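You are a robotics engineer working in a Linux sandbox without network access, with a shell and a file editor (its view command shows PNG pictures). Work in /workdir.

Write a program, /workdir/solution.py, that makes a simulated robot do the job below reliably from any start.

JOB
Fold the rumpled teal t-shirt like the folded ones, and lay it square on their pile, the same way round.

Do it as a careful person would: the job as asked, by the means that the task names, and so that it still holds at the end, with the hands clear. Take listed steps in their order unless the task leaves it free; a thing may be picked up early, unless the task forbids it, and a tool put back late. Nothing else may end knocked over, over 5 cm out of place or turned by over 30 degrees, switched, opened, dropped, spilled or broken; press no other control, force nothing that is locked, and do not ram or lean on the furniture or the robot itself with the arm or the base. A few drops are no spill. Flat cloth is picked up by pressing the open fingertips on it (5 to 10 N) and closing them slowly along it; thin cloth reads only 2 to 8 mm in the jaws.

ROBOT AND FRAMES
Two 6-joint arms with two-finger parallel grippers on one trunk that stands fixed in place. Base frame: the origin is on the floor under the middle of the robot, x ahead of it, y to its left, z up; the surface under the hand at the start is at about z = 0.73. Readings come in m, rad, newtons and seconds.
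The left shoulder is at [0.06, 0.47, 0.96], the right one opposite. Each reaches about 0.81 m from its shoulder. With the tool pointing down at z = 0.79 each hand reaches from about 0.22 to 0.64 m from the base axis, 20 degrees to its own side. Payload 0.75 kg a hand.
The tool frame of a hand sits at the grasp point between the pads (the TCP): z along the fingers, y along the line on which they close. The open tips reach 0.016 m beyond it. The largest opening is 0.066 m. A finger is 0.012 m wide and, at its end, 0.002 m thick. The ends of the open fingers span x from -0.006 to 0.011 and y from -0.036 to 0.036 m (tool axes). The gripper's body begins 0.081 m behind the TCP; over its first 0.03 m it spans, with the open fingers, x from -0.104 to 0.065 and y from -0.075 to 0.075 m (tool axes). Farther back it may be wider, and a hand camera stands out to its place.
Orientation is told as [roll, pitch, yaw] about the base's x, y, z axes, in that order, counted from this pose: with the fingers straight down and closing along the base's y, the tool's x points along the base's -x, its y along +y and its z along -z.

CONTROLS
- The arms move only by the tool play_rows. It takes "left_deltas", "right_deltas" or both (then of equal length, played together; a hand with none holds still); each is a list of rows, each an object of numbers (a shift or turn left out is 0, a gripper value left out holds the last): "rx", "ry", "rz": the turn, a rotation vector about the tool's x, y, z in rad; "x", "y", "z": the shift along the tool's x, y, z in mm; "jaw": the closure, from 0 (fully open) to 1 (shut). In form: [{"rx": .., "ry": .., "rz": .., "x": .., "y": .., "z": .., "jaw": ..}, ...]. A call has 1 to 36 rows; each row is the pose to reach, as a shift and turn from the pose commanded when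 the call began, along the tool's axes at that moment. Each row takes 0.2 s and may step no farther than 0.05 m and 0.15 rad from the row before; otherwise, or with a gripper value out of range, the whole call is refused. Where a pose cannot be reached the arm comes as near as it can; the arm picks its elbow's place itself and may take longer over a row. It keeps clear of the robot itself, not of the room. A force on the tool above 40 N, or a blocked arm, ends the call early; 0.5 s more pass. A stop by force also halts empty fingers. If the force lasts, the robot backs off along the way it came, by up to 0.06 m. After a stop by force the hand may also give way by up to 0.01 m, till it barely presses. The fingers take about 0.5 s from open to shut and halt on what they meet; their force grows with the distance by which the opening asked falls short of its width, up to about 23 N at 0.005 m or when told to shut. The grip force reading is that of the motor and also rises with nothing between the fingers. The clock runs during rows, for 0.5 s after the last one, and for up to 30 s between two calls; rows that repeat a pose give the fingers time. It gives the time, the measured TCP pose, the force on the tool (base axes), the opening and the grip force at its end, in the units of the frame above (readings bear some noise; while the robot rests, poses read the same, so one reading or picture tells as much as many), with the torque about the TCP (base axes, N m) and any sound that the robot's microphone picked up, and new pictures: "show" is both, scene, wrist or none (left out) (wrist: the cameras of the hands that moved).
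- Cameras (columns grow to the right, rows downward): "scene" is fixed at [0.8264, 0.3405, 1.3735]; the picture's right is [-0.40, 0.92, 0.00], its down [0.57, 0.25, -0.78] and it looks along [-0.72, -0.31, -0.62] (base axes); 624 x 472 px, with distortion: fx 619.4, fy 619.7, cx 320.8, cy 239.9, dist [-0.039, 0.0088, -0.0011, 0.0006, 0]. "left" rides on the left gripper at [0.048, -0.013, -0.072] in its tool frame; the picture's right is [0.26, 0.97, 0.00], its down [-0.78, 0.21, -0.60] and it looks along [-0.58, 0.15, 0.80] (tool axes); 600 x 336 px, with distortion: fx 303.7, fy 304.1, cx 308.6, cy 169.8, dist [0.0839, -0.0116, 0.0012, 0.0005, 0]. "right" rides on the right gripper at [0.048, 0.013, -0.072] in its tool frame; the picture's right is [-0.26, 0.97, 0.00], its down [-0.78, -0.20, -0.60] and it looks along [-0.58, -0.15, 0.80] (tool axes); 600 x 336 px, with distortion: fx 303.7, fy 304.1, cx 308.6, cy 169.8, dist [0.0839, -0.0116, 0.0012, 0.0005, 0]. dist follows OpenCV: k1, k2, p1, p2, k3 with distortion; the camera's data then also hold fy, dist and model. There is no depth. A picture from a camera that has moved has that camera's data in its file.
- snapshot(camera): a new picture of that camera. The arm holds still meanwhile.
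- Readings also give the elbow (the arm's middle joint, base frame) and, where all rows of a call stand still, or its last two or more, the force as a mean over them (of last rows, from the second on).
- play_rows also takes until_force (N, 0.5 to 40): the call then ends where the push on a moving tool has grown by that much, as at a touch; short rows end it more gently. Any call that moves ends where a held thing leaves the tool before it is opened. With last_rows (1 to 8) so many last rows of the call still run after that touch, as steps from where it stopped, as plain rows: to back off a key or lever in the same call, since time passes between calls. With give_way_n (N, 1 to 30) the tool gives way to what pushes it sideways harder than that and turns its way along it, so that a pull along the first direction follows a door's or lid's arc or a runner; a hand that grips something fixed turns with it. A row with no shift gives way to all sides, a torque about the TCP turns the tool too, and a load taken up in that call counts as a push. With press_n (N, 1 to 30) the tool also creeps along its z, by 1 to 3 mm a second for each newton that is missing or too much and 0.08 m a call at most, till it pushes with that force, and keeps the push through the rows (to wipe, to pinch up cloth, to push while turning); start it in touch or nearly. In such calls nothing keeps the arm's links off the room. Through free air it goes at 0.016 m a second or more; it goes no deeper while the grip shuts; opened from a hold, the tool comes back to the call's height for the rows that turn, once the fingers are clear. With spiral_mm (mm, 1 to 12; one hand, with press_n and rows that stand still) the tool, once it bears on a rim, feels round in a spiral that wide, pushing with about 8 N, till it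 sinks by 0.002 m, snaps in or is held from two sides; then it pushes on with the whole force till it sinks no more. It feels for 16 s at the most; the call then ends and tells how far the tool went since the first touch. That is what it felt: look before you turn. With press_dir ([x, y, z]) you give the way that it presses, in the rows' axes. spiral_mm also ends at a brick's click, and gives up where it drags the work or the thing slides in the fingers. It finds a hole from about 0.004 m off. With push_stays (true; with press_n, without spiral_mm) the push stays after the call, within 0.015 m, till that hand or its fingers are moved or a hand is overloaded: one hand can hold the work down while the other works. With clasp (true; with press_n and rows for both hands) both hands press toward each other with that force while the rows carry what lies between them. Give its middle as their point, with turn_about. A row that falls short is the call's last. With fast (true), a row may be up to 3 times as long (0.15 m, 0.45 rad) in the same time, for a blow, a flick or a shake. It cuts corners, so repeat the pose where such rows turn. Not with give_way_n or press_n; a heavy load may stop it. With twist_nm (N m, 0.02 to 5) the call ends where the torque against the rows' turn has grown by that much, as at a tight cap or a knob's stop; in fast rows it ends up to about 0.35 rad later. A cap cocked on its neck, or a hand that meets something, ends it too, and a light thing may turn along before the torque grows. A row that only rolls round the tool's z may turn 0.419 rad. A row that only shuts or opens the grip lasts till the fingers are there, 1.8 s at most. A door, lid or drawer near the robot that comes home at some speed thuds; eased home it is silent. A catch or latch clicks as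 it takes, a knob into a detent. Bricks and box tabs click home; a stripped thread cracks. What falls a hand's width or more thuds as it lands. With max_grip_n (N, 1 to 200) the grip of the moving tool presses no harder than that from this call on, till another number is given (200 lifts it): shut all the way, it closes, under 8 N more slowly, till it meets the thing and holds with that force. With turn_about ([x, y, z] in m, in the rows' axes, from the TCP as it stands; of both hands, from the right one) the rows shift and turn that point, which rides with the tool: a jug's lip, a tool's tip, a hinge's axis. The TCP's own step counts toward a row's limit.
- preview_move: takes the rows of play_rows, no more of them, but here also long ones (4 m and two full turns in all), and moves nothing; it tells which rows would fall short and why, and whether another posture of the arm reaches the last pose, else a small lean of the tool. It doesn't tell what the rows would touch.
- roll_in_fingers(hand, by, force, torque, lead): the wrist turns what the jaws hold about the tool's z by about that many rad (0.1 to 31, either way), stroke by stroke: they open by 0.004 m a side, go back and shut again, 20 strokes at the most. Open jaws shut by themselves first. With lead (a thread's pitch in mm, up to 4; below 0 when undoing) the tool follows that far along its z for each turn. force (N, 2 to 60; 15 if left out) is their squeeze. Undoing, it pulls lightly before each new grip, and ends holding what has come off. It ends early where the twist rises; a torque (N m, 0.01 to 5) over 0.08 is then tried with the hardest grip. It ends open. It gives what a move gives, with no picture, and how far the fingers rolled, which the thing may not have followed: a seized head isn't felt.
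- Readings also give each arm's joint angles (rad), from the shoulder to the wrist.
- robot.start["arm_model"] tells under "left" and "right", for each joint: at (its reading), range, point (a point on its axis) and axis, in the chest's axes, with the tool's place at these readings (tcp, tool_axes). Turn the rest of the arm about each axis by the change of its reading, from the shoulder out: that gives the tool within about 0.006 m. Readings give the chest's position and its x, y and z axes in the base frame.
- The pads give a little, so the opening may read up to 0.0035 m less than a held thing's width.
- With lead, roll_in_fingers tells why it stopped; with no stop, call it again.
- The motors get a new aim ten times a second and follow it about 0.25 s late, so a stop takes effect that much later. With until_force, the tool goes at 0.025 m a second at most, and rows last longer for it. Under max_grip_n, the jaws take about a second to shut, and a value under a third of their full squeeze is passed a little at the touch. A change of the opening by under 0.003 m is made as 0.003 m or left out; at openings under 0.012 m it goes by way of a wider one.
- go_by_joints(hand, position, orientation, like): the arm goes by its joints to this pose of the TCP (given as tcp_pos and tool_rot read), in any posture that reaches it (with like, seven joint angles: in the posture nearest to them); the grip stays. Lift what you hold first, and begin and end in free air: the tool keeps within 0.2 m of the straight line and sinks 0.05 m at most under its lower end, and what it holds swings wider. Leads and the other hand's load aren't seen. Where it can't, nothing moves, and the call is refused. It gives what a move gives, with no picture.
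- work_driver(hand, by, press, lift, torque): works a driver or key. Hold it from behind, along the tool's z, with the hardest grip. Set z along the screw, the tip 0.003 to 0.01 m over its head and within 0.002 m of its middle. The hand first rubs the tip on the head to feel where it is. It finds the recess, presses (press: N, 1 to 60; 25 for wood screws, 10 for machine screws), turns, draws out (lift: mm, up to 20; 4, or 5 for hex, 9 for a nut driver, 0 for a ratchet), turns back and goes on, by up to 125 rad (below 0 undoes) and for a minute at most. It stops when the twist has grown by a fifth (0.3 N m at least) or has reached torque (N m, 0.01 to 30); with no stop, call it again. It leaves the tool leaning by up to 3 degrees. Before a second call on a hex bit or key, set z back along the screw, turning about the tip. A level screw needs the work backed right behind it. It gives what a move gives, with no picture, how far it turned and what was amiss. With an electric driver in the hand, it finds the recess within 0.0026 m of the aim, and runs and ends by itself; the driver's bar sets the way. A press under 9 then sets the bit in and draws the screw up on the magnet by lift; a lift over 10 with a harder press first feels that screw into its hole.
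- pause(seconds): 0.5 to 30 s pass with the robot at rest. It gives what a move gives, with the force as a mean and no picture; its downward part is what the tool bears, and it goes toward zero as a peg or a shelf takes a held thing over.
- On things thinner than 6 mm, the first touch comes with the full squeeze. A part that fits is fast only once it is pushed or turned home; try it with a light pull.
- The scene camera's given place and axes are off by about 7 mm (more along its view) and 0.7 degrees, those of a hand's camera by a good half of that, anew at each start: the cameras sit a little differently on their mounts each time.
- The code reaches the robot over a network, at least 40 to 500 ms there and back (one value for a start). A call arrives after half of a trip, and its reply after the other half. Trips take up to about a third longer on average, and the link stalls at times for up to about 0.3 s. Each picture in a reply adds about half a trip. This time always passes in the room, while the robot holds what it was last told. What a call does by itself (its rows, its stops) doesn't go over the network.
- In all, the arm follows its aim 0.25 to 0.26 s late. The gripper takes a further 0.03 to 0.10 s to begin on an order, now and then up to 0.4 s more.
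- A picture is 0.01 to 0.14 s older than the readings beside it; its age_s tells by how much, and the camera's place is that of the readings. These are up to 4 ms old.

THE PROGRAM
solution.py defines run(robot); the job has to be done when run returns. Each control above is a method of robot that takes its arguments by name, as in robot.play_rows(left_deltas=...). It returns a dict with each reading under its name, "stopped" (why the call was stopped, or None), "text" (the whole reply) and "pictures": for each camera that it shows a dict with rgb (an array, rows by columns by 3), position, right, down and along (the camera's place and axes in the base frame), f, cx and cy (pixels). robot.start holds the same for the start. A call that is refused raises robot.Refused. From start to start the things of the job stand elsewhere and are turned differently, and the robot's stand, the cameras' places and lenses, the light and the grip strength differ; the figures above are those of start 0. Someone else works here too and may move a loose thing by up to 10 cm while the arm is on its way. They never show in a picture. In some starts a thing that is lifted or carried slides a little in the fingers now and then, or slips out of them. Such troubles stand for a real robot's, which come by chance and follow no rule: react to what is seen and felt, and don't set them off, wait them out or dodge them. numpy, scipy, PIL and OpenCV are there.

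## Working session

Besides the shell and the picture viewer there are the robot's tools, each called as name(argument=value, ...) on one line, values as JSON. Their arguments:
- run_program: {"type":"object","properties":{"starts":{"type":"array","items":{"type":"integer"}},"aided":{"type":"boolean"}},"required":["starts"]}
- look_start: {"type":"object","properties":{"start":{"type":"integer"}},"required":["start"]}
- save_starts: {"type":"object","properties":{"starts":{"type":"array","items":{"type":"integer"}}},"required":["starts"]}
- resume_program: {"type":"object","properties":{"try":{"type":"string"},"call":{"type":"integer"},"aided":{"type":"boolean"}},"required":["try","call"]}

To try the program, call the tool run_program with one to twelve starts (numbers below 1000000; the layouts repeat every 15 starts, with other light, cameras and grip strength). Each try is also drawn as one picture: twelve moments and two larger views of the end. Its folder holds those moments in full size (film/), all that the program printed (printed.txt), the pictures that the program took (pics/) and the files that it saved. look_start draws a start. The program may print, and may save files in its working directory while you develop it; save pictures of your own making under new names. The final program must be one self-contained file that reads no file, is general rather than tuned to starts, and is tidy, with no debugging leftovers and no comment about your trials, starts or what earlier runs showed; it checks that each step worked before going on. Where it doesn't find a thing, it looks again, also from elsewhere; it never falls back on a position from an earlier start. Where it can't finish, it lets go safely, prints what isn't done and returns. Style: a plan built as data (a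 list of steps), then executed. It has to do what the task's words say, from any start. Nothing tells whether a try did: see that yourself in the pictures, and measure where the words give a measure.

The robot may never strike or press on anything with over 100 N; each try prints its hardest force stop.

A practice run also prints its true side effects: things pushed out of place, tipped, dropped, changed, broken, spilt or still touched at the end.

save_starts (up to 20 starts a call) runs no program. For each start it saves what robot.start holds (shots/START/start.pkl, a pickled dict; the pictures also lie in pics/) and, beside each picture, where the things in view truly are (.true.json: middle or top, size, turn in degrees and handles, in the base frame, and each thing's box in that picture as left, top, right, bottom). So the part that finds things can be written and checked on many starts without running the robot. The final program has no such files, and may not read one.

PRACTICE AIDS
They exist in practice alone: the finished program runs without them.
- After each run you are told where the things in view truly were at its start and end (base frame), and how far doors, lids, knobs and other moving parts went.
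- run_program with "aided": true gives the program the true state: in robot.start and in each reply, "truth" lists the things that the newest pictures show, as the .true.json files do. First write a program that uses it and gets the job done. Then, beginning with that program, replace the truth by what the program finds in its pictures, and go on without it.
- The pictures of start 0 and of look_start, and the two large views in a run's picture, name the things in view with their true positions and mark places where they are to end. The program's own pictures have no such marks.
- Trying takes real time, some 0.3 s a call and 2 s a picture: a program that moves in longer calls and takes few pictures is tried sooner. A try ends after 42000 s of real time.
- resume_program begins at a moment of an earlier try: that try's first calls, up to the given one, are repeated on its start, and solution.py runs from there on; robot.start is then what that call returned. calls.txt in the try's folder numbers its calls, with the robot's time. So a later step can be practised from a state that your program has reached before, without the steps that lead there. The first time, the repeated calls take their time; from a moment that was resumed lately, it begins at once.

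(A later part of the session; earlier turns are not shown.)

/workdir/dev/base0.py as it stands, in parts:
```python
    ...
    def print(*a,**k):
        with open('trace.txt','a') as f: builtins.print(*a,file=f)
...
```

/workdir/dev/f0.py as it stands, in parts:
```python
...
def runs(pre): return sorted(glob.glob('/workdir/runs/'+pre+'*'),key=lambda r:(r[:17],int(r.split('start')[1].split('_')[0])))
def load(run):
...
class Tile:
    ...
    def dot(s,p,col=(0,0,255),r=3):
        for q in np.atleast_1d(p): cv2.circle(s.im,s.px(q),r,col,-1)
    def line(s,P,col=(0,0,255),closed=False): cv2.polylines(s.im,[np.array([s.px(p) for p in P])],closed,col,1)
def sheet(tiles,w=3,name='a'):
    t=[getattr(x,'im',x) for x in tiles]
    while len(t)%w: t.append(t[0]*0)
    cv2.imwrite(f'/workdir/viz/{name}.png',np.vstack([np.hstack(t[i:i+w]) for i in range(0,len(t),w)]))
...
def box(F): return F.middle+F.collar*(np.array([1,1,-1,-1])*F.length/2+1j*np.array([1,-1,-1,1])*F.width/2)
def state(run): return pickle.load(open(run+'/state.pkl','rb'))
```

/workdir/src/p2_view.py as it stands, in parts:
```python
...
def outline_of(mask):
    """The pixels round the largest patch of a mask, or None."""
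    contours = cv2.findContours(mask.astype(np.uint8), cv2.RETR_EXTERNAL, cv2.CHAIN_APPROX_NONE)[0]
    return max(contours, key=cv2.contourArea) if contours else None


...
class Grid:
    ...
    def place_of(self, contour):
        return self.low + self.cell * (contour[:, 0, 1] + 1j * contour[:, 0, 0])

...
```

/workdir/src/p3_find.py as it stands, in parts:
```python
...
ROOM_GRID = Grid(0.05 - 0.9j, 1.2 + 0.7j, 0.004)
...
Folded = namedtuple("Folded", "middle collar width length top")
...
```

```bash
cd /workdir; cat src/p4_plan.py
```

```text
# ---------------------------------------------------------------- choosing poses

# Postures for looking, the same for both hands but mirrored: x, y, z, yaw, pitch, roll.
OVERVIEWS = [(0.48, 0.14, 1.15, 0.6, -0.6, -0.6), (0.4, 0.3, 1.2, 0.4, -0.4, -0.4), (0.28, 0.29, 1.2, 0.7, -0.7, -0.3)]
SURVEY = [(0.3, 0.27, 1.15, 1.8, -0.8, -0.5), (0.53, 0.24, 1.05, 1.8, -0.8, 0.5), (0.38, 0.15, 1.25, 0.8, -0.5, -0.6),
          *OVERVIEWS, (0.41, 0.13, 0.98, -0.5, -0.4, -0.6), (0.5, 0.2, 0.98, -1.0, -0.3, 0.5),
          (0.57, 0.25, 0.98, -2.3, -0.1, 0.4), (0.54, 0.13, 0.98, -2.7, -0.2, 0.3), (0.54, 0.29, 0.98, -2.6, 0.1, 0.0),
          (0.37, 0.13, 1.25, -2.7, -0.9, 0.5), (0.29, 0.22, 1.15, 2.4, -0.8, -0.6)]


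def posture(arm, x, y, z, yaw, pitch, roll):
    return Pose(np.array([x, y * arm.side, z]), tool_axes(yaw * arm.side, pitch, roll * arm.side))


def vantage(sample, points, z, earlier):
    """A pose from which the camera of a sample view sees these points whole, sharply and from a new side."""
    arm, random = sample.arm, np.random.default_rng(len(earlier))
    yaw, pitch, roll, distance, across, down = random.uniform(
        (-np.pi, -1.0, -0.7, 0.25, -0.25, -0.25), (np.pi, 0.6, 0.7, 0.6, 0.25, 0.05), (30000, 6)).T
    axes = tool_axes(yaw, pitch, roll)
    camera = axes @ sample.mount.axes
    sight = np.einsum("nij,nj->ni", camera, at(across + 1j * down, 1.0))
    origin = at(points.mean(), z) - distance[:, None] * sight
    position = origin - axes @ sample.mount.position
    free = np.pad(~arm.fingers[1:-1, 1:-1], 1).astype(np.uint8)
    margin = cv2.remap(cv2.distanceTransform(free, cv2.DIST_L2, 3),
                       sample.pixels_of((at(points, z) - origin[:, None]) @ camera), None, cv2.INTER_NEAREST)
    slant = flat(sight) / -sight[:, 2]
    cost = (arm.strain(position, axes, 0.88) + excess((0.97 - position[:, 2]) / 0.02) + excess((position[:, 0] - 0.72) / 0.03)
            + excess(-position[:, 1] * arm.side / 0.03) + excess((18 - margin) / 6).sum(1)
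            + 5 * distance + np.abs(slant) ** 2 + 0.03 * ((arm.solve(position, axes)[0] - arm.angles) ** 2).sum(1))
    for view in earlier:
        ray = at(points.mean(), z) - view.camera().position
        cost += 4 * np.exp(-np.abs(slant - flat(ray) / -ray[2]) ** 2 / 0.4 ** 2)
    return Pose(position[cost.argmin()], axes[cost.argmin()])


# Fingertips with cloth between them: their middle and height, the line from the right hand to the left,
# how far apart they are, and how far the fingers had best lean ahead, square to that line.
Hold = namedtuple("Hold", "middle z line span lean", defaults=(0.0, 0.0))


def tip_of(arm, hold):
    return at(hold.middle + arm.side * hold.line * hold.span / 2, hold.z)


def pinches(first, second):
    """The two ways of taking a pair of points, one with each hand."""
    return [Hold((first + second) / 2, TABLE_Z, sign * unit(first - second), np.abs(first - second)) for sign in (1, -1)]


class Leans:
    """Attitudes that a hand may take on a line of cloth, and what it costs to pinch in one and twist to another.

    The hand can pinch where its fingertips are level. `care` tells how much twisting the cloth matters,
    `stride` how far a joint may turn from one hold to the next.
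    """

    def __init__(self, yaws, pitches, rolls, care, stride):
        self.stride = stride
        yaw, pitch, self.roll = (part.ravel() for part in np.meshgrid(yaws, pitches, rolls))
        self.axes = tool_axes(yaw, pitch, self.roll)
        self.level = np.flatnonzero((np.abs(self.roll) < 0.01) & (np.abs(pitch) < 0.8) & (care * np.abs(yaw) < 2))
        self.awkward = (care * yaw ** 2 + pitch ** 2 + excess((np.abs(pitch) - 0.6) / 0.1))[self.level]
        self.twist = care * (1 - self.axes[self.level, 0] @ self.axes[:, 0].T)


ROUGH = Leans([0.0], np.linspace(-0.6, 0.6, 7), np.linspace(-1.4, 1.4, 9), 6, 3.0)
FINE = Leans(np.linspace(-0.9, 0.9, 13), np.linspace(-0.9, 0.9, 13), np.linspace(-1.5, 1.5, 21), 6, 1.2)
LOOSE = Leans(np.linspace(-1.5, 1.5, 13), np.linspace(-0.9, 0.9, 13), np.linspace(-1.5, 1.5, 11), 0.4, 1.5)


def crowding(arm, hold, axes):
    """Grows from 0 as the gripper's body nears the plane halfway to the other hand."""
    span = np.asarray(hold.span)[..., None]
    inward = -arm.side * flat(gripper_body(-FINGERTIP * axes[..., 2], axes)) / np.asarray(hold.line)[..., None, None]
    return (span > 0) * excess((inward.real.max(-1) + 0.014 - span / 2) / 0.005)


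def route(arm, holds, leans):
    """How hard it is to pinch at the first hold and go through the others, and the hand's axes at each.

    The fields of the holds may be arrays, to weigh many moves at once.
    """
    totals, attitudes = [], []
    for facing in (1, -1):
        total, chosen, angles = 0, [], []
        for hold in holds:
            axes = (tool_axes(np.angle(facing * hold.line)) @ FINGERS_DOWN)[..., None, :, :] @ leans.axes
            if not chosen:
                axes = axes[..., leans.level, :, :]
            tip = tip_of(arm, hold)[..., None, :]
            cost = 3 * arm.strain(tip - FINGERTIP * axes[..., 2], axes) + 3 * crowding(arm, hold, axes)
            if chosen:
                cost = (cost + 0.25 * (facing * leans.roll + np.asarray(hold.lean)[..., None]) ** 2)[..., None, :] + leans.twist
                axes = np.take_along_axis(axes, cost.argmin(-1)[..., None, None], -3)
                total = total + cost.min(-1)
            else:
                total = cost + leans.awkward
            chosen.append(axes)
            angles.append(arm.solve(tip - FINGERTIP * axes[..., 2], axes)[0])
        totals.append(total + 10 * excess(np.abs(np.diff(angles, axis=0)) - leans.stride).sum((0, -1)))
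        attitudes.append(np.stack(chosen, -3))
    totals, attitudes = np.concatenate(totals, -1), np.concatenate(attitudes, -4)
    return totals.min(-1), np.take_along_axis(attitudes, totals.argmin(-1)[..., None, None, None, None], -4)[..., 0, :, :, :]


def effort(arms, holds):
    """A rough measure of how hard these moves are; the hands should not cross."""
    return sum(route(arm, holds, ROUGH)[0] for arm in arms) + (len(arms) > 1) * excess((-holds[0].line.imag - 0.2) / 0.15)


def gap(poses):
    """The least distance between the middle lines of the two arms."""
    lines = []
    for arm, pose in poses.items():
        joints = arm.links(arm.solve(*pose)[0])[0]
        lines.append(np.r_[np.linspace(joints[2], joints[4], 7), np.linspace(joints[4], pose.position, 5)])
    return np.linalg.norm(lines[0][:, None] - lines[1], axis=-1).min() if len(lines) > 1 else np.inf


Move = namedtuple("Move", "cost holds poses")


def plan_move(arms, holds, leans=FINE):
    """The poses of the hands at each hold."""
    cost, poses = 0, [{} for _ in holds]
    for arm in arms:
        own, attitudes = route(arm, holds, leans)
        for hold, axes, stop in zip(holds, attitudes, poses):
            stop[arm] = Pose(tip_of(arm, hold) - FINGERTIP * axes[:, 2], axes)
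        cost += own
    return Move(cost + sum(excess((0.135 - gap(stop)) / 0.01) for stop in poses), holds, poses)


def swing_between(first, last):
    """The angle from one line of the hands to another, the way round that does not cross the arms."""
    return np.angle(last / 1j) - np.angle(first / 1j)


def lifting(pinch, hang, swing, clear):
    """Holds that take the cloth straight up by `clear` and then round to where it hangs."""
    count = max(3, int(np.ceil(abs(swing) / 0.45)))
    return [Hold(pinch.middle + share * (hang.middle - pinch.middle), pinch.z + max(np.sqrt(share) * (hang.z - pinch.z), clear),
                 pinch.line * np.exp(1j * share * swing), pinch.span + share * (hang.span - pinch.span), share * hang.lean)
            for share in np.arange(count) / count]


# How cloth is laid down by dragging it: the span of the hands; their way, as distance still to go and
# height; the outline that the cloth will have, as distance behind the hands + i * place along their line;
# and how far it is first lifted straight up.
Drape = namedtuple("Drape", "span way outline clear", defaults=(0.06,))


def drape_holds(drape, middle, line, trail, floor=TABLE_Z):
    return [Hold(middle - 1j * line * trail * behind, floor + height, line, drape.span, 0.5 * trail)
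            for behind, height in drape.way]


def plan_drape(arms, room, pinch, drape, trail, afterwards, leans=FINE):
    """The best move that takes the cloth at the pinch and lays it down again within the room.

    The cloth comes to lie ahead of the hands' line if `trail` is 1 and behind it if -1. `afterwards` tells how
    hard the next step would be, given a function that places points of the drape's outline on the table.
    """
    middles = ROOM_GRID.points[::4, ::4][room[::4, ::4] > 0]
    middles, lines = (part.ravel() for part in np.meshgrid(middles, 1j * np.exp(1j * np.radians(np.arange(-96, 97, 6)))))

    def place(local):
        return middles + lines * (local.imag - 1j * trail * local.real)

    margin = ROOM_GRID.sample(room, place(drape.outline[:, None]))
    cost = (excess((0.015 - margin) / 0.012) + 0.15 * excess(1 - margin / 0.06)).sum(0)
    cost += 0.3 * swing_between(pinch.line, lines) ** 2
    stretch = sum(excess((np.linalg.norm(tip_of(arm, hold) - arm.shoulder, axis=-1) - 0.72) / 0.03)
                  for hold in drape_holds(drape, middles, lines, trail) for arm in arms)
    best = np.argsort(cost + stretch)[:1600]
    best = np.r_[best[:100], best[100::3]]
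    middles, lines, cost = middles[best], lines[best], cost[best]
    cost = cost + afterwards(place)
    holds = drape_holds(drape, middles, lines, trail)
    rough = cost + effort(arms, [pinch._replace(line=pinch.line + 0 * lines) if leans is FINE else holds[-1]] + holds)
    moves = []
    for k in np.argsort(rough)[:8]:
        holds = drape_holds(drape, middles[k], lines[k], trail)
        move = plan_move(arms, [pinch] + lifting(pinch, holds[0], swing_between(pinch.line, lines[k]), drape.clear) + holds, leans)
        moves.append(move._replace(cost=move.cost + cost[k]))
    return min(moves, key=lambda move: move.cost)


def poking(arm, points, z, inward):
    """Poses, all in one attitude, that set the end of the shut fingers on each point and lean toward `inward`."""
    axes = tool_axes(*(part.ravel() for part in np.meshgrid(
        np.linspace(-np.pi, np.pi, 48, endpoint=False), np.linspace(-1.1, 1.1, 23), np.linspace(-1.1, 1.1, 23))))
    ends = np.array([(-0.006, 0.0, FINGERTIP), (0.011, 0.0, FINGERTIP)]) @ np.swapaxes(axes, -1, -2)
    end = np.take_along_axis(ends, ends[..., 2].argmin(-1)[:, None, None], 1)[:, 0]
    lean = (flat(axes[..., 2]) / inward).real / -axes[:, 2, 2]
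    way = at(np.linspace(points[0], points[-1], 4), z)[:, None] - end
    angles = arm.solve(way, axes)[0]
    cost = (arm.strain(way, axes).sum(0) + excess((0.45 - lean) / 0.05) + 3 * (1 + axes[:, 2, 2])
            + 0.5 * (flat(axes[..., 0]) / inward).real ** 2 + 0.02 * ((angles[0] - arm.angles) ** 2).sum(1)
            + 10 * excess(np.abs(np.diff(angles, axis=0)) - 1).sum((0, 2)))
    best = cost.argmin()
    return [{arm: Pose(at(point, z) - end[best], axes[best])} for point in points]
```

```bash
cd /workdir; cat src/p5_job.py
```

```text
# ---------------------------------------------------------------- the job

def mirrored(*points):
    return np.r_[points, np.conj(points)]


SHAKE = Drape(0.44, [(0.34, 0.33), (0.29, 0.22), (0.0, 0.025)], mirrored(0.22j, 0.27 + 0.17j))
FLATTEN = Drape(0.29, [(0.41, 0.45), (0.29, 0.35), (0.04, 0.05), (0.0, 0.02)],
                mirrored(-0.01 + 0.16j, 0.33 + 0.19j, 0.42 + 0.1j))
FOLD = Drape(None, [(0.31, 0.33), (0.17, 0.18), (0.04, 0.05), (0.0, 0.02)], mirrored(0.21j, 0.26 + 0.2j, 0.29 + 0.12j))
TUCK = Drape(None, [(0.015, 0.05), (0.06, 0.11), (0.11, 0.135), (0.06, 0.075), (0.015, 0.035), (-0.015, 0.02)], None)
STACK = Drape(None, [(0.22, 0.255), (0.205, 0.215), (0.03, 0.05), (0.0, 0.025)], None)
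HALVE = Drape(None, [(0.24, 0.255), (0.03, 0.05), (0.0, 0.025)], mirrored(-0.03 + 0.1j, 0.21 + 0.1j), 0.22)
FOLD_STRETCH = 0.015
FOLD_OPENING = 0.035
HALF_FROM_NECK = 0.222
CREST = 0.012
BOARD_Z, PULL_FORCE = TABLE_Z + 0.008, 9
PINCH_HEIGHT = 0.001


def corners_of(folded, margin=0.0):
    local = np.array([1, 1, -1, -1]) * (folded.length / 2 + margin) + np.array([1j, -1j, -1j, 1j]) * (folded.width / 2 + margin)
    return folded.middle + folded.collar * local


def shifted(poses, shift):
    return {arm: arm.within_reach(Pose(pose.position + shift, pose.axes)) for arm, pose in poses.items()}


def cheapest(moves):
    return min(moves, key=lambda move: move.cost)


class Job:
    def __init__(self, robot):
        self.body = Body(robot)
        self.arms = self.body.arms
        self.samples = {}
        self.table = self.pile = self.room = self.cloth = self.front = None

    # -------------------------------------------------------- looking

    def view_from(self, poses):
        self.body.move(Way(poses, JAW_SPAN), Way(poses), between=by_joints, show="wrist")
        views = self.body.views()
        self.samples.update((view.arm, view) for view in views)
        return views

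    def views_from(self, postures):
        return [view for numbers in postures for view in self.view_from({arm: posture(arm, *numbers) for arm in self.arms})]

    def nearest_arm(self, point):
        return min(self.arms, key=lambda arm: abs(flat(arm.shoulder) - point))

    def close_views(self, points, z, count, earlier=()):
        arm, views = self.nearest_arm(points.mean()), list(earlier)
        for _ in range(count):
            views += self.view_from({arm: vantage(self.samples[arm], points, z, views)})
        return views

    def survey(self):
        views = self.views_from(SURVEY)
        for arm in self.arms:
            mask_fingers(arm, views)
        calibrate(self.arms, views)
        self.table = find_table(views)
        self.measure_pile(spot_pile(views, self.table))

    def measure_pile(self, near):
        views = self.close_views(near + 0.14 * np.exp(0.25j * np.pi * np.arange(8)), TABLE_Z + 0.05, 3)
        self.set_pile(find_pile(views, near))

    def set_pile(self, pile):
        self.pile = pile
        local = (ROOM_GRID.points - pile.middle) / pile.collar
        beside = np.maximum(np.abs(local.real) - pile.length / 2, np.abs(local.imag) - pile.width / 2)
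        self.room = np.minimum(self.table, beside - 0.04)

    def look(self):
        self.cloth = Cloth(self.views_from(OVERVIEWS))
        self.front = self.cloth.front()

    # -------------------------------------------------------- handling cloth

    def pinch(self, poses, opening):
        body = self.body
        poses = {arm: Pose(pose.position + (PINCH_HEIGHT + 0.008 * abs(pose.axes[2, 0])) * UP, pose.axes)
                 for arm, pose in poses.items()}
        body.move(Way(shifted(poses, 0.14 * UP), opening), between=by_joints)
        body.move(Way(shifted(poses, 0.035 * UP), rows=4), show="wrist")
        if self.cloth.has_moved(body.views()):
            body.move(Way(shifted(poses, 0.16 * UP)))
            raise Setback("the shirt has been moved")
        poses = {arm: Pose(pose.position + arm.goal.position - arm.pose().position, pose.axes) for arm, pose in poses.items()}
        body.move(Way(shifted(poses, 0.012 * UP)), Way(poses, rows=2), Way(poses, 0.0))
        if min(arm.width for arm in poses) < 0.0008:
            self.let_go(poses)
            raise Setback("a pinch came up empty")

    def let_go(self, arms, away=0j):
        poses = {arm: arm.goal for arm in arms}
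        self.body.move(Way(poses, 0.03), Way(shifted(poses, at(away, 0.025)), rows=2), Way(shifted(poses, at(away, 0.14))))

    def perform(self, move, opening, hang):
        """Pinch, carry and let go; a call ends at hold number `hang`, where the grip is checked."""
        self.pinch(move.poses[0], opening)
        ways = [Way(poses) for poses in move.poses[1:]]
        stopped = self.body.move(*ways[:hang]) or self.body.move(*ways[hang:])
        if stopped:
            self.body.move(ways[-1])
        last = move.holds[-1]
        self.let_go(move.poses[0], 0.015 * unit(last.middle - move.holds[-2].middle))
        if stopped:
            raise Setback(stopped)

    def pinch_effort(self, first, second):
        return np.min([effort(self.arms, [hold]) for hold in pinches(first, second)], 0)

    def takes(self, first, second):
        """The ways of pinching two points that are not much harder than the easiest."""
        holds = pinches(first, second)
        efforts = [effort(self.arms, [hold]) for hold in holds]
        return [hold for hold, own in zip(holds, efforts) if own < min(efforts) + 4]

    # -------------------------------------------------------- steps

    def shake_out(self):
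        def afterwards(place):
            return self.pinch_effort(place(0.25 + 0.145j), place(0.25 - 0.145j))

        move = cheapest(plan_drape(self.arms, self.room, pinch, SHAKE, 1, afterwards, LOOSE)
                        for pinch in pinches(*self.cloth.tips(0.024)) if pinch.line.imag > -0.3)
        self.perform(move, 0.04, -len(SHAKE.way) + 1)

    def lay_flat(self):
        def afterwards(place):
            return np.min([self.pinch_effort(place(0.015 + offset), place(0.385 + offset)) for offset in (0.09j, -0.09j)], 0)

        hem = self.cloth.hem()
        way = unit(hem[-1] - hem[0])
        first, last = hem[0] + way * (0.014 + 0.007j), hem[-1] + way * (-0.014 + 0.007j)
        emblem = self.cloth.emblem
        face_up = emblem is not None and ((emblem - first) / way).imag > 0.24 and self.cloth.reach(emblem, 1j * way) > 0.08
        drape = FLATTEN
        move = cheapest(plan_drape(self.arms, self.room, pinch, drape, (1 if face_up else -1) * -np.sign((pinch.line / way).real), afterwards)
                        for pinch in self.takes(first, last))
        self.perform(move, 0.035, -len(drape.way) + 1)

    @property
    def half_width(self):
        return self.pile.width / 2 + 0.005

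    def tuck_holds(self, pinch, inward):
        trail = np.sign((inward / (-1j * pinch.line)).real)
        return [pinch] + drape_holds(TUCK._replace(span=pinch.span + FOLD_STRETCH), pinch.middle, pinch.line, trail)

    def fold_side(self):
        width, stacker = 2 * self.half_width, self.nearest_arm(self.pile.middle)

        def afterwards(place):
            ends, inward = (place(width + 0.19j), place(width - 0.19j)), place(0) - place(1)
            return (np.min([effort(self.arms, self.tuck_holds(pinch, inward)) for pinch in pinches(*ends)], 0)
                    + effort([stacker], [Hold(place(width / 2), TABLE_Z, inward)]))

        front, moves = self.front, []
        for side in self.sides_to_fold():
            for pinch in self.takes(*front.ends(side * self.half_width)):
                trail = np.sign((-side * 1j * front.way / (-1j * pinch.line)).real)
                moves.append(plan_drape(self.arms, self.room, pinch, FOLD._replace(span=pinch.span + FOLD_STRETCH), trail, afterwards))
        self.perform(cheapest(moves), FOLD_OPENING, -len(FOLD.way) + 1)

    def sides_to_fold(self):
        return [1, -1]

    def tuck_side(self):
        front = self.front
        side = max((1, -1), key=lambda side: np.median(front.sides(side)))
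        move = cheapest(plan_move(self.arms, self.tuck_holds(pinch, -side * 1j * front.way))
                        for pinch in self.takes(*front.ends(side * self.half_width)))
        self.perform(move, FOLD_OPENING, 3)

    def halve(self):
        front, pile, stacker = self.front, self.pile, self.nearest_arm(self.pile.middle)

        def afterwards(place):
            collar = place(1) - place(0)
            return effort([stacker], [Hold(place(0), TABLE_Z, 1j * collar)]) + 0.3 * np.angle(collar / pile.collar) ** 2

        middle = front.place(front.length - HALF_FROM_NECK)
        ends = [middle + way * (front.cloth.reach(middle, way) - 0.015) for way in (1j * front.way, -1j * front.way)]
        move = cheapest(plan_drape(self.arms, self.room, pinch, HALVE._replace(span=pinch.span + 0.005),
                                   np.sign((front.way / (-1j * pinch.line)).real), afterwards) for pinch in self.takes(*ends))
        self.perform(move, FOLD_OPENING, -len(HALVE.way) + 1)

    def stack_holds(self, pile, span, length):
        return drape_holds(STACK._replace(span=span), pile.middle + pile.collar * (CREST - length / 2), 1j * pile.collar, 1, pile.top)

    def stack(self):
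        package = self.package
        corners = package.middle + package.collar * (0.012 - package.length / 2 + np.array([1j, -1j]) * (package.width / 2 - 0.017))
        pinch = pinches(*corners)[0]
        holds = self.stack_holds(self.pile, pinch.span + 0.005, package.length)
        move = plan_move(self.arms, [pinch] + lifting(pinch, holds[0], swing_between(pinch.line, holds[0].line), holds[0].z - pinch.z) + holds)
        self.perform(move, 0.05, -len(holds) + 1)

    def slide_pile(self, goal, pull):
        """Pull the board toward the goal by a fingertip on its margin, or push it there by its edge."""
        body, pile = self.body, self.pile
        arm, shift = self.nearest_arm(pile.middle), goal - pile.middle
        ray = (shift if pull else -shift) / pile.collar
        side = max((1j, -1j, 1, -1), key=lambda side: (ray / side).real)
        half = (pile.length if side.real else pile.width) / 2
        touch = pile.middle + pile.collar * side * (half + 1j * np.clip(half * np.tan(np.angle(ray / side)), -0.07, 0.07))
        inward = -side * pile.collar
        z, start, end = ((BOARD_Z, touch - 0.011 * inward, touch - 0.011 * inward + shift) if pull else
                         (TABLE_Z, touch - 0.04 * inward, touch - 0.022 * inward + shift))
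        first, last = poking(arm, [start, end + 0.012 * unit(shift)], z, inward)
        aside = at(-0.015 * inward, 0.0)
        body.move(Way(shifted(first, 2 * aside + 0.13 * UP), 0.0), between=by_joints)
        body.move(Way(shifted(first, aside + 0.012 * UP), rows=4), Way(shifted(first, 0.5 * aside + 0.008 * UP)), show="wrist")
        miss = arm.goal.position - arm.pose().position
        first, last = shifted(first, miss), shifted(last, miss * UP)
        body.move(Way(shifted(first, 0.005 * UP)), Way(first), show="wrist")
        body.move(Way(first, rows=4), Way(last, rows=int(abs(shift) / 0.014) + 1), show="wrist",
                  press_n=PULL_FORCE if pull else 4, press_dir=(-arm.command.axes[2]).tolist())
        rest = {arm: arm.pose()}
        body.move(Way(shifted(rest, 0.06 * UP + (0 if pull else aside))), Way(shifted(rest, 3 * aside + 0.22 * UP)),
                  Way(shifted(rest, 3 * aside + 0.17 * UP), rows=2))
        arm.command = Pose(at(flat(arm.command.position), arm.read.position[2] - 0.004), arm.command.axes)
        arm.goal = arm.pose()
```

```bash
cd /workdir; for f in dev/mk.sh dev/wrap.py dev/x1.py dev/x2.py dev/x3.py dev/x4.py dev/x5.py dev/x6.py dev/dry.py dev/g1.py dev/g3.py dev/v1.py dev/f0.py dev/sheet.py; do echo "=== $f"; cat $f; done; ls runs
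```

```text
=== dev/mk.sh
#!/bin/bash
cd /workdir; cat src/p*.py dev/wrap.py "${@/#/dev/}" > solution.py
=== dev/wrap.py


# ==== development wrapper
import os, pickle, time, builtins
np.set_printoptions(precision=3, suppress=True, linewidth=160)
START = int(os.getcwd().split('start')[-1].split('_')[0]) if 'start' in os.getcwd() else 0
T0 = time.time()
def trace(*a):
    with open('trace.txt', 'a') as f: builtins.print(*a, file=f)
class Logged:
    def __init__(s, robot):
        s.r, s.start, s.Refused, s.log, s.tag, s.arms = robot, robot.start, robot.Refused, [dict(robot.start, tag='start')], '', ()
    def play_rows(s, **k):
        o = s.r.play_rows(**k); n = len(k.get('left_deltas') or k.get('right_deltas'))
        s.log.append(dict(o, tag=s.tag, goal={a.name: tuple(a.goal) for a in s.arms}))
        extra = [f'{k}:{v}' for k, v in o.items() if not any(k.endswith(e) for e in ('_tcp_pos','_tool_rot','_force',' force','_moment','_width',' angles','_elbow','z of','position','axes','truth','pictures','text','time_s','goal','tag')) and v is not None]
        trace(f"[{len(s.log)-1}] {s.tag} n={n} t={o.get('time_s')} real={time.time()-T0:.0f}", *[f"{a.name[0]}:{a.goal.position} e={(np.array(o[a.name+'_tcp_pos'])-a.command.position)*1000} F={o[a.name+'_ft_force']} w={o[a.name+'_gripper_width']}" for a in s.arms if a.name+'_deltas' in k], *extra, *[x for x in o.get('pictures') or {}])
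        return o
    def go_by_joints(s, **k):
        o = s.r.go_by_joints(**k); s.log.append(dict(o, tag=s.tag)); h = k['hand']
        trace(f"[{len(s.log)-1}] joints t={o.get('time_s')} e={(np.array(o[h+'_tcp_pos'])-k['position'])*1000}")
        return o
def save(job, robot):
    pickle.dump(robot.log, open('log.pkl', 'wb'))
    pickle.dump(dict(errors=[a.errors for a in job.arms], fingers=[a.fingers for a in job.arms], table=job.table, pile=job.pile and tuple(job.pile)), open('state.pkl', 'wb'))
import glob, traceback
def begin(robot):
    robot = Logged(robot); job = Job(robot); robot.arms = job.arms
    return robot, job
def restore(job):
    old = sorted(glob.glob(f'/workdir/runs/*_start{START}/state.pkl'))
    if not old: return job.survey()
    S = pickle.load(open(old[0], 'rb')); job.table = S['table']; job.set_pile(Folded(*S['pile']))
    for a, e, f in zip(job.arms, S['errors'], S['fingers']): a.errors, a.fingers = e, f; a.stay()
def seen(job):
    c, f = job.cloth, job.front
    s = f'area {c.area:.3f} whole {c.whole} hem {c.hem() is not None}'
    if f: s += f' L {f.length:.3f} ' + ' '.join(str((f.sides(k)[1::4] * 1000).astype(int)) for k in (1, -1))
    return s
def teal_truth(robot):
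    for o in robot.log[::-1]:
        for t in o.get('truth', []):
            if 'teal' in t['name']: return {k: t[k] for k in ('centre', 'corners', 'top_z', 'neck') if k in t}
=== dev/x1.py
def run(robot):
    robot = Logged(robot); job = Job(robot); robot.arms = job.arms
    try:
        job.survey()
        print(len(job.agreeing), job.pile and np.round(job.pile, 3), os.path.exists('/workdir/dev/err_31.pkl'))
    finally: save(job, robot)
=== dev/x2.py
def run(robot):
    global TUCK
    robot, job = begin(robot); V = {107: 0, 108: 1, 110: 2, 111: 0, 113: 1, 114: 2}[START]
    TUCK = TUCK._replace(way=[TUCK.way, [(0.01, 0.05), (0.05, 0.10), (0.08, 0.10), (0.01, 0.035), (-0.015, 0.02)],
        [(0.015, 0.05), (0.07, 0.12), (0.13, 0.16), (0.06, 0.085), (0.0, 0.035), (-0.03, 0.02)]][V])
    try:
        restore(job)
        for name in ('shake_out', 'lay_flat', 'fold_side', 'tuck_side', 'stack'):
            robot.tag = 'look'; job.look(); print(seen(job))
            robot.tag = name; getattr(job, name)(); save(job, robot)
        robot.tag = 'final'; job.close_views(corners_of(job.pile, 0.02), job.pile.top + 0.02, 3)
    except Exception: print(traceback.format_exc()[-300:])
    finally: save(job, robot)
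=== dev/x3.py
def snap(robot, *cams):
    for c in cams:
        o = robot.r.snapshot(camera=c); robot.log.append(dict(robot.log[-1], pictures=o['pictures'], tag=robot.tag + ' snap'))
def package(job):
    c = Cloth(job.last_views, TABLE_Z + 0.015)
    m, way, w, l = fit_rectangle(c.outline)
    return c, m, way, w, l
def transfer(job, robot, crest, collar, inset, opening, tilt, way, floor, target, goal_collar):
    arm, body = job.body.right, job.body
    def pose(tip, z, col, lean):
        out = []
        for f in (1, -1):
            axes = tool_axes(np.angle(f * 1j * col), 0, -f * lean)
            out.append(Pose(at(tip, z) - FINGERTIP * axes[:, 2], axes))
        return out
    holds = [(crest + collar * inset, TABLE_Z + 0.002 + opening / 2 * np.sin(tilt), collar, tilt)]
    holds += [(crest + collar * (inset + 0.1), TABLE_Z + 0.2, collar, tilt / 2)]
    holds += [(target + goal_collar * b, floor + h, goal_collar, 0.3) for b, h in way]
    P = [pose(*h) for h in holds]
    f = int(np.argmin([sum(arm.strain(*p[k]) for p in P) for k in (0, 1)])); P = [p[f] for p in P]
    print('strain', np.round([arm.strain(*p) for p in P], 1))
    p = {arm: P[0]}
    body.move(Way(shifted(p, 0.14 * UP), opening), between=by_joints)
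    body.move(Way(shifted(p, 0.05 * UP), rows=4), show="wrist")
    p = shifted(p, arm.goal.position - arm.pose().position)
    body.move(Way(shifted(p, 0.012 * UP)), Way(p, rows=2), Way(p, 0.0), show='wrist'); print('w', arm.width)
    body.move(Way({arm: P[1]}), show='both'); snap(robot, 'left')
    body.move(Way({arm: P[2]}), show='both'); snap(robot, 'left')
    body.move(*[Way({arm: q}) for q in P[3:]], show='wrist'); snap(robot, 'left')
    job.let_go([arm], -0.015 * goal_collar)
def run(robot):
    robot, job = begin(robot)
    try:
        restore(job)
        robot.tag = 'look'; job.look(); print(seen(job))
        P = job.perform; M = []
        job.perform = lambda move, *a: (M.append(move), P(move, *a))
        robot.tag = 'halve'; job.halve(); print('cost', M[0].cost)
        h, p = M[0].holds[-1], M[0].holds[-2]; collar = unit(p.middle - h.middle)
        robot.tag = 'look'; job.last_views = job.views_from(OVERVIEWS)
        c, m, way, w, l = package(job); job.cloth = c
        way = max((way * 1j ** k for k in range(4)), key=lambda v: (v / collar).real)
        crest = m - way * c.reach(m, -way); print('pkg', np.round([m, way, w, l, crest, h.middle], 3), teal_truth(robot))
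        robot.tag = 'watch'; job.view_from({job.body.left: vantage(job.samples[job.body.left], job.pile.middle + 0.15j + 0.2 * np.exp(0.5j * np.pi * np.arange(4)), 0.88, [])})
        robot.tag = 'transfer'; pile = job.pile
        transfer(job, robot, crest, way, 0.012, 0.05, 0.0, [(0.24, 0.26), (0.227, 0.225), (0.015, 0.035), (0.0, 0.02)], pile.top, pile.middle - pile.collar * 0.1, pile.collar)
        robot.tag = 'final'; job.close_views(corners_of(job.pile, 0.02), job.pile.top + 0.02, 3); print(teal_truth(robot))
    except Exception: print(traceback.format_exc()[-600:])
    finally: save(job, robot)
=== dev/x4.py
def snap(robot, *cams):
    for c in cams:
        o = robot.r.snapshot(camera=c); robot.log.append(dict(robot.log[-1], pictures=o['pictures'], tag=robot.tag + ' snap'))
def attitudes(arm, holds):
    """holds: (tip, z, closing direction, lean of the fingers toward it); one facing and pitch for all"""
    best = None
    for f in (1, -1):
        for pitch in np.linspace(-0.7, 0.7, 29):
            P = []
            for k, (tip, z, col, lean) in enumerate(holds):
                own = min(((arm.strain(at(tip, z) - FINGERTIP * a[:, 2], a) + (3 if k else 1e3) * (p - pitch) ** 2 + 0.3 * p * p, p, a) for p in np.linspace(-0.7, 0.7, 15) + (pitch + 0.7) % 0.1
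                           for a in [turn(-lean * at(1j * col, 0.0)) @ tool_axes(np.angle(f * 1j * col), p)]), key=lambda t: t[0])
                P.append((own[0], Pose(at(tip, z) - FINGERTIP * own[2][:, 2], own[2]), own[1]))
            c = sum(p[0] for p in P)
            if best is None or c < best[0]: best = (c, P)
    print('cost', np.round([p[0] for p in best[1]], 1), 'pitch', np.round([p[2] for p in best[1]], 2))
    return [p[1] for p in best[1]]
def carry(job, robot, holds, opening, shots, closing=None, approach=None, away=0j):
    arm, body = job.body.right, job.body
    P = attitudes(arm, holds); p = {arm: P[0]}
    back = np.zeros(3) if approach is None else approach
    body.move(Way(shifted(p, 0.14 * UP + back), opening), between=by_joints)
    body.move(Way(shifted(p, 0.05 * UP + back), rows=4))
    fix = arm.goal.position - arm.pose().position; p = shifted(p, fix)
    body.move(Way(shifted(p, 0.012 * UP + back)), Way(shifted(p, back), rows=2), Way(p, rows=1 if approach is None else 4), show='both'); snap(robot, 'left')
    if closing is None: body.move(Way(p, 0.0), show='both')
    else: body.move(Way(shifted(p, closing * (1 - 0.016 / opening)), 0.016, 4), Way(shifted(p, closing), 0.0), show='both')
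    print('w', arm.width); k0 = 1
    for k in shots + [len(P) - 1]:
        body.move(*[Way({arm: q}) for q in P[k0:k + 1]], show='both'); snap(robot, 'left'); k0 = k + 1
    print('w', arm.width)
    job.let_go([arm], away)
CR, COL, WID = 0.376 + 0.043j, 0.951 - 0.309j, 0.225
def run(robot):
    robot, job = begin(robot)
    try:
        restore(job); pile = job.pile; robot.tag = 'transfer'
        job.cloth = None
        experiment(job, robot, pile)
        robot.tag = 'final'; job.view_from({job.body.right: posture(job.body.right, *OVERVIEWS[1])})
        job.close_views(corners_of(job.pile, 0.02), job.pile.top + 0.02, 2); print(teal_truth(robot))
    except Exception: print(traceback.format_exc()[-600:])
    finally: save(job, robot)
=== dev/x5.py
def rigid(robot):
    tr = {x['name']: x for o in robot.log for x in o.get('truth', [])}
    return ' '.join(f"{k.split()[-2 if 'shirt' in k else -1][0]}{tr[k]['centre'][:2]}{tr[k]['yaw']:.0f}" for k in ('linen board', 'folded yellow t-shirt', 'folded orange t-shirt') if k in tr)
def run(robot):
    global PULL_FORCE
    robot, job = begin(robot)
    try:
        restore(job); arm = job.body.right
        PULL_FORCE = {105: 14, 109: 10, 112: 18, 107: 8, 115: 12, 108: 12}[START]
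        job.view_from({arm: posture(arm, *OVERVIEWS[1])}); job.measure_pile(job.pile.middle); print(rigid(robot))
        home = job.pile
        for k in (0, 1):
            robot.tag = 'pull'; goal = home.middle + home.collar * (0.22j - 0.04 * (home.middle.real > 0.7))
            if abs(goal - job.pile.middle) < 0.04: break
            job.slide_pile(goal, True); robot.tag = 'look'
            job.measure_pile(spot_pile(job.views_from(OVERVIEWS[:2]), job.table)); print('pull', np.round([goal, job.pile.middle], 3), rigid(robot))
        if abs(home.middle - job.pile.middle) > 0.04:
            robot.tag = 'push'; job.slide_pile(home.middle + 0.015j * home.collar, False); robot.tag = 'look'
            job.measure_pile(home.middle); print('push', np.round([home.middle, job.pile.middle], 3), rigid(robot))
    except Exception: print(traceback.format_exc()[-600:])
    finally: save(job, robot)
=== dev/x6.py
def snap(robot, *cams):
    for c in cams:
        o = robot.r.snapshot(camera=c); robot.log.append(dict(robot.log[-1], pictures=o['pictures'], tag=robot.tag + ' snap'))
def run(robot):
    robot, job = begin(robot)
    try:
        restore(job); robot.tag = 'look'; V = job.views_from(OVERVIEWS)
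        job.cloth = Cloth(V, 0.75); job.package = job.cloth.folded(0.76); print(np.round(job.package, 3))
        robot.tag = 'pull'; job.slide_pile(job.pile.middle + 0.05j, True); robot.tag = 'pile'
        job.measure_pile(job.pile.middle + 0.05j); print(np.round(job.pile, 3))
        robot.tag = 'stack'; job.stack()
        robot.tag = 'final'; job.views_from(OVERVIEWS[:1]); V = job.close_views(corners_of(job.pile, 0.03), job.pile.top + 0.02, 3); print(teal_truth(robot))
        print(np.round(Cloth(V, job.pile.top + 0.018).folded(0), 3))
    except Exception: print(traceback.format_exc()[-600:])
    finally: save(job, robot)
=== dev/dry.py
# dry run of solution.py against an ideal arm; pictures are stale
import sys,pickle,os,numpy as np
from scipy.spatial.transform import Rotation as Rot
class Fake:
    Refused=Exception
    def __init__(s,g,start):
        s.g=g; s.start=start; s.arms={n:g['Arm'](n,k) for n,k in (('left',1),('right',-1))}
        for a in s.arms.values(): a.take_reading(start)
        s.p={n:a.read for n,a in s.arms.items()}; s.t=0; s.w={n:0.066 for n in s.arms}; s.bad=0; s.quiet=False
    def go_by_joints(s,hand,position,orientation,like):
        s.p[hand]=(np.array(position),Rot.from_euler('xyz',orientation).as_matrix()@s.g['FINGERS_DOWN']); return s.play_rows()
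    def play_rows(s,**k):
        g=s.g; n=0
        for h,a in s.arms.items():
            rows=k.get(h+'_deltas')
            if not rows: continue
            assert len(rows)<=36
            p0,R0=s.p[h]; last=s.p[h]; ql=a.solve(*last)[0]
            for i,r in enumerate(rows):
                p=p0+R0@np.array([r[x] for x in 'xyz'])/1000; R=R0@g['turn']([r['r'+x] for x in 'xyz']); lim=3 if k.get('fast') else 1
                if np.linalg.norm(p-last[0])>0.05*lim or Rot.from_matrix(last[1].T@R).magnitude()>0.15*lim: print('   REFUSED',h,i)
                q,d=a.solve(p,R)
                if d>0.602 or q[1]>1.22 or q[2]>3.1 or abs(q[3])>3.05 or q[4]>2.19 or abs(q[5])>3.05 or abs(q-ql).max()>0.6: print('   BAD row',h,i,p.round(3),q.round(2),round(d,3)); s.bad+=1
                last=(p,R); ql=q; s.w[h]=max(0.066*(1-r['jaw']),0.003)
            s.p[h]=last; n=len(rows)
        s.t+=0.2*n+0.7
        o={k:v for k,v in s.start.items() if k!='arm_model'}; o['time_s']=round(s.t,1); o['stopped']=None
        for h,(p,R) in s.p.items():
            o[h+'_tcp_pos']=list(p); o[h+'_tool_rot']=list(Rot.from_matrix(R@g['FINGERS_DOWN']).as_euler('xyz')); o[h+'_gripper_width']=s.w[h]
            q=s.arms[h].solve(p,R)[0].copy(); q[[0,3,5]]*=-s.arms[h].side; o[h+'_joint angles']=list(np.insert(q,2,0))
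        o['pictures']={}
        for h,a in s.arms.items():
            if k.get('show') and h+'_deltas' in k:
                P=dict(s.start['pictures'][h]); M=s.p[h][1]@a.read.axes.T
                P['position']=s.p[h][0]+M@(P['position']-a.read.position)
                for x in ('right','down','along'): P[x]=M@P[x]
                o['pictures'][h]=P
        return o
if __name__=='__main__':
    os.chdir('/tmp'); g={}; exec(open('/workdir/solution.py').read(),g)
    f=Fake(g,pickle.load(open('/workdir/shots/1/start.pkl','rb'))); job=g['Job'](f)
    v=job.views_from(sorted(g['SURVEY']+g['OVERVIEWS'],key=lambda n:job.arms[0].solve(*g['posture'](job.arms[0],*n))[0][5])); print(f.t)
    for a in job.arms: g['mask_fingers'](a,v)
    job.views_from(g['OVERVIEWS'][-1:])
    for near in (0.4-0.55j,0.45-0.31j,0.79-0.36j):
        for v in job.close_views(near+0.14*np.exp(0.25j*np.pi*np.arange(8)),0.78,3): print(job.arms[1].goal.position)
    print(f.t)
=== dev/g1.py
# synthetic pipeline through the planner
exec(open('/workdir/dev/f0.py').read())
sys.path.insert(0,'/workdir/dev'); from dry import Fake
class SC:
    emblem=None
    def has_moved(s,v): return False
    def hem(s): return s.h
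class SF(Front):
    def __init__(s,hem,way,w): s.neck=hem+0.43*way; s.set_hem(hem); s.w=w
    def sides(s,side): return np.full(35,s.w[side])
    def ends(s,o): return s.place(np.array([0.02,0.39])+1j*o)
T=[]
R=[r for r in runs('011') if len(sys.argv)<2 or r[-3:] in sys.argv[1:]]
for r in R:
    log,arms,views=load(r); S=state(r); V=views(4,5,6)
    f=Fake(globals(),log[0]); job=Job(f); job.table=S['table']; job.set_pile(Folded(*S['pile'])); job.views_from(OVERVIEWS[-1:])
    job.cloth=Cloth(V); job.cloth.has_moved=lambda v:False
    t=Tile(V,0.52-0.08j,0.52,0.73,400,r[-3:]); t.line(ROOM_GRID.place_of(outline_of(job.room>0)),(255,255,255),True)
    M=[]; P=job.perform
    def perform(move,*a): M.append(move); print('  cost %.1f'%move.cost,'%.0fs'%(time.time()-t0),end=''); P(move,*a); job.views_from(OVERVIEWS)
    job.perform=perform; print(r[-3:],end='')
    def frame():
        h,p=M[-1].holds[-1],M[-1].holds[-2]; return h.middle,unit(p.middle-h.middle),h.line
    t0=time.time(); job.shake_out(); m,a,l=frame(); t.line(m+a*np.array([0.22j,-0.22j,0.25-0.16j,0.25+0.16j]),(0,0,0),True)
    job.cloth=SC(); job.cloth.h=m+a*np.array([0.25-0.156j,0.25+0.156j])
    t0=time.time(); job.lay_flat(); m,a,l=frame(); t.line(m+a*np.array([0.156j,-0.156j,0.3-0.156j,0.33-0.22j,0.43,0.33+0.22j,0.3+0.156j]),(0,0,255),True)
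    job.front=F=SF(m,a,{1:0.156,-1:0.156})
    t0=time.time(); job.fold_side(); m,a,l=frame(); p=M[-1].holds[0]; way=F.way*l/p.line; side=int(np.sign(((p.middle-F.hem)/F.way).imag))
    job.front=F=SF(m+a*0.092-way*0.205,way,{side:0.092,-side:0.156}); t.line(F.place(np.array([0.092j,0.41+0.092j,0.43,0.33-0.22j,0.3-0.156j,-0.156j]).real+1j*side*np.array([0.092j,0.41+0.092j,0.43,0.33-0.22j,0.3-0.156j,-0.156j]).imag),(255,0,0),True)
    t0=time.time(); job.tuck_side(); job.front=SF(F.hem,way,{1:0.092,-1:0.092})
    if S['pile'][0].real<0.7: t0=time.time(); job.stack()
    print('  bad',f.bad,'t',round(f.t)); T.append(t)
sheet(T,4)
=== dev/g3.py
# dry run of solution.py's run() from a logged call; pictures are stale
import sys,os,pickle,numpy as np
sys.path.insert(0,'/workdir/dev'); from dry import Fake
run,call=sys.argv[1],int(sys.argv[2])
d='/tmp/x_start'+run.split('start')[1]; os.makedirs(d,exist_ok=True); os.chdir(d)
g={}; exec(open('/workdir/solution.py').read(),g)
log=pickle.load(open(f'/workdir/runs/{run}/log.pkl','rb'))
f=Fake(g,log[call]); f.snapshot=lambda camera:dict(pictures={})
g['Cloth'].has_moved=lambda s,v:False
g['run'](f); print('bad',f.bad); os.system('rm trace.txt')
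=== dev/v1.py
# mosaics of each look in some runs:  v1.py PREFIX [first look] [count]
exec(open('/workdir/dev/f0.py').read())
def looks(log):
    out=[]; 
    for i,o in enumerate(log):
        if o.get('tag')=='look' and o.get('pictures'):
            if out and all(log[k].get('tag')=='look' for k in range(out[-1][-1],i)): out[-1].append(i)
            else: out.append([i])
    return out
if __name__=='__main__':
    T=[]; lo=int(sys.argv[2]) if len(sys.argv)>2 else 1; cnt=int(sys.argv[3]) if len(sys.argv)>3 else 4; N=int(sys.argv[4]) if len(sys.argv)>4 else 300
    cols=[]
    for r in [r for p in sys.argv[1].split(',') for r in runs(p)]:
        log,arms,views=load(r); L=looks(log)[lo:lo+cnt]; col=[]
        for idx in L:
            V=views(*idx); C=Cloth(V); t=Tile(V,C.middle,0.29,0.735,N,f"{r[14:].replace('start','')} [{idx[0]}]")
            h=C.hem(); F=C.front()
            if h is not None: t.dot(h[[0,-1]],(0,0,255),2)
            if F: t.dot([F.neck,F.hem],(255,0,0),2)
            col.append(t.im)
        cols.append(col+[np.zeros((N,N,3),np.uint8)]*(cnt-len(col)))
    sheet([c[k] for k in range(cnt) for c in cols],len(cols) if cnt>1 else 3)
=== dev/f0.py
import sys,pickle,time,glob,os
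exec(''.join(open(f).read() for f in sorted(glob.glob('/workdir/src/p*.py'))))
np.set_printoptions(precision=3,suppress=True,linewidth=170)
MEAN=[np.mean([pickle.load(open(f,'rb'))[k] for f in glob.glob('/workdir/dev/err_*.pkl')],0)*(np.arange(17)<11) for k in (0,1)]
def runs(pre): return sorted(glob.glob('/workdir/runs/'+pre+'*'),key=lambda r:(r[:17],int(r.split('start')[1].split('_')[0])))
def load(run):
    log=pickle.load(open(run+'/log.pkl','rb')); arms=[Arm('left',1),Arm('right',-1)]
    f=f"/workdir/dev/err_{run.split('start')[1].split('_')[0]}.pkl"; E=pickle.load(open(f,'rb')) if os.path.exists(f) else MEAN
    for a,e in zip(arms,E): a.errors=e.copy()
    if os.path.exists(run+'/state.pkl'):
        S=pickle.load(open(run+'/state.pkl','rb'))
        for a,e,f in zip(arms,S['errors'],S['fingers']): a.errors=e; a.fingers=f
    def views(*idx):
        out=[]
        for i in idx:
            o=log[i]
            for a in arms:
                if a.name in (o.get('pictures') or {}):
                    j=i
                    while a.name+'_tcp_pos' not in log[j]: j-=1
                    a.take_reading(log[j]); v=View(a,o['pictures'][a.name]); v.r,v.g,v.b=np.moveaxis(v.rgb,-1,0); out.append(v)
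        return out
    return log,arms,views
class Tile:
    def __init__(s,views,c,half,z=0.735,n=500,label=''):
        for v in views: v.r,v.g,v.b=np.moveaxis(v.rgb,-1,0)
        s.g=Grid(c-half*(1+1j),c+half*(1+1j),2*half/n); s.n=n
        s.im=np.ascontiguousarray(np.stack(mosaic(views,s.g,z,'b','g','r')[:3],-1)[:n,:n][::-1,::-1].astype(np.uint8)); s.text(label)
    def text(s,t,row=0): cv2.putText(s.im,t,(5,18+18*row),0,0.55,(255,255,255),2)
    def px(s,p): i=(p-s.g.low)/s.g.cell; return (int(round(s.n-1-i.imag)),int(round(s.n-1-i.real)))
    def dot(s,p,col=(0,0,255),r=3):
        for q in np.atleast_1d(p): cv2.circle(s.im,s.px(q),r,col,-1)
    def line(s,P,col=(0,0,255),closed=False): cv2.polylines(s.im,[np.array([s.px(p) for p in P])],closed,col,1)
def sheet(tiles,w=3,name='a'):
    t=[getattr(x,'im',x) for x in tiles]
    while len(t)%w: t.append(t[0]*0)
    cv2.imwrite(f'/workdir/viz/{name}.png',np.vstack([np.hstack(t[i:i+w]) for i in range(0,len(t),w)]))
def teal(o):
    t=[t for t in o.get('truth',[]) if 'teal' in t['name']]; return t[0] if t else None
def box(F): return F.middle+F.collar*(np.array([1,1,-1,-1])*F.length/2+1j*np.array([1,-1,-1,1])*F.width/2)
def state(run): return pickle.load(open(run+'/state.pkl','rb'))
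=== dev/sheet.py
import sys,pickle,cv2,numpy as np,glob
run=glob.glob('/workdir/runs/'+sys.argv[1]+'*')[0]
log=pickle.load(open(run+'/log.pkl','rb'))
sel=sys.argv[2] if len(sys.argv)>2 else 'slr'
lo=int(sys.argv[3]) if len(sys.argv)>3 else 1
hi=int(sys.argv[4]) if len(sys.argv)>4 else 10**6
ims=[]
for i,o in enumerate(log):
    if not lo<=i<=hi: continue
    for c,p in o.get('pictures',{}).items():
        if c[0] in sel:
            im=p['rgb'][:,:,::-1]; k=min(500/im.shape[1],300/im.shape[0]); im=cv2.resize(im,None,fx=k,fy=k,interpolation=cv2.INTER_AREA)
            im=np.pad(im,((0,300-im.shape[0]),(0,500-im.shape[1]),(0,0)))
            cv2.putText(im,f"{i} {c} {o.get('tag')}",(5,20),0,0.6,(0,0,255),2); ims.append(im)
W=3
while len(ims)%W: ims.append(ims[0]*0)
cv2.imwrite('/workdir/viz/sheet.png',np.vstack([np.hstack(ims[i:i+W]) for i in range(0,len(ims),W)]))
print(len(ims))
002_start1
003_start1
004_start1
005_start0
005_start10
005_start11
005_start12
005_start13
005_start14
005_start2
005_start3
005_start4
005_start5
005_start7
005_start8
006_start17
006_start2
006_start32
006_start47
006_start62
006_start77
007_start17
007_start2
007_start32
007_start47
007_start62
007_start77
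008_start17
008_start2
008_start32
008_start47
008_start62
008_start79
009_start1
009_start16
009_start31
009_start46
009_start61
009_start76
010_start1
010_start16
010_start31
010_start46
011_start105
011_start106
011_start107
011_start108
011_start109
011_start110
011_start111
011_start112
011_start113
011_start114
011_start115
011_start116
012_start107
012_start108
012_start110
012_start111
012_start113
012_start114
013_start113
014_start113
015_start105
015_start107
015_start109
015_start110
015_start111
015_start112
016_start105
016_start107
016_start108
016_start109
016_start112
016_start115
017_start113
```

```bash
cd /workdir; cat > dev/f8.py <<'E'
exec(open('/workdir/dev/f0.py').read())
T=[]
for r in runs('011'):
    log,arms,views=load(r); S=state(r); V=views(*range(1,14))
    t=Tile(V,0.55-0.1j,0.58,0.73,380,r[-3:]); t.line(ROOM_GRID.place_of(outline_of(S['table']>0)),(255,255,255),True)
    P=Folded(*S['pile']); t.line(box(P),(0,0,255),True); t.dot(P.middle+P.collar*0.1); t.dot([0.06+0.47j,0.06-0.47j],(255,0,255),5)
    print(r[-3:],np.round(P,3)); T.append(t)
sheet(T,4)
E
python3 dev/f8.py; python3 dev/v1.py 012 1 4 260; cp viz/a.png viz/b.png; python3 dev/f8.py >/dev/null
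```

```text
105 [0.766-0.24j  0.643+0.766j 0.174+0.j    0.214+0.j    0.783+0.j   ]
106 [0.421-0.362j 1.   -0.026j 0.175+0.j    0.216+0.j    0.779+0.j   ]
107 [0.37 -0.507j 0.999+0.052j 0.173+0.j    0.215+0.j    0.779+0.j   ]
108 [0.409-0.518j 1.   +0.j    0.175+0.j    0.215+0.j    0.783+0.j   ]
109 [0.796-0.357j 0.695+0.719j 0.175+0.j    0.215+0.j    0.783+0.j   ]
110 [0.385-0.511j 0.999+0.044j 0.176+0.j    0.216+0.j    0.783+0.j   ]
111 [0.372-0.516j 1.   -0.017j 0.175+0.j    0.215+0.j    0.783+0.j   ]
112 [0.775-0.378j 0.676+0.737j 0.174+0.j    0.216+0.j    0.783+0.j   ]
113 [0.37 -0.309j 0.999+0.035j 0.174+0.j    0.212+0.j    0.783+0.j   ]
114 [0.378-0.506j 0.999-0.035j 0.178+0.j    0.217+0.j    0.779+0.j   ]
115 [0.476-0.413j 0.999-0.052j 0.175+0.j    0.213+0.j    0.783+0.j   ]
116 [0.437-0.319j 1.   -0.026j 0.173+0.j    0.214+0.j    0.783+0.j   ]
```

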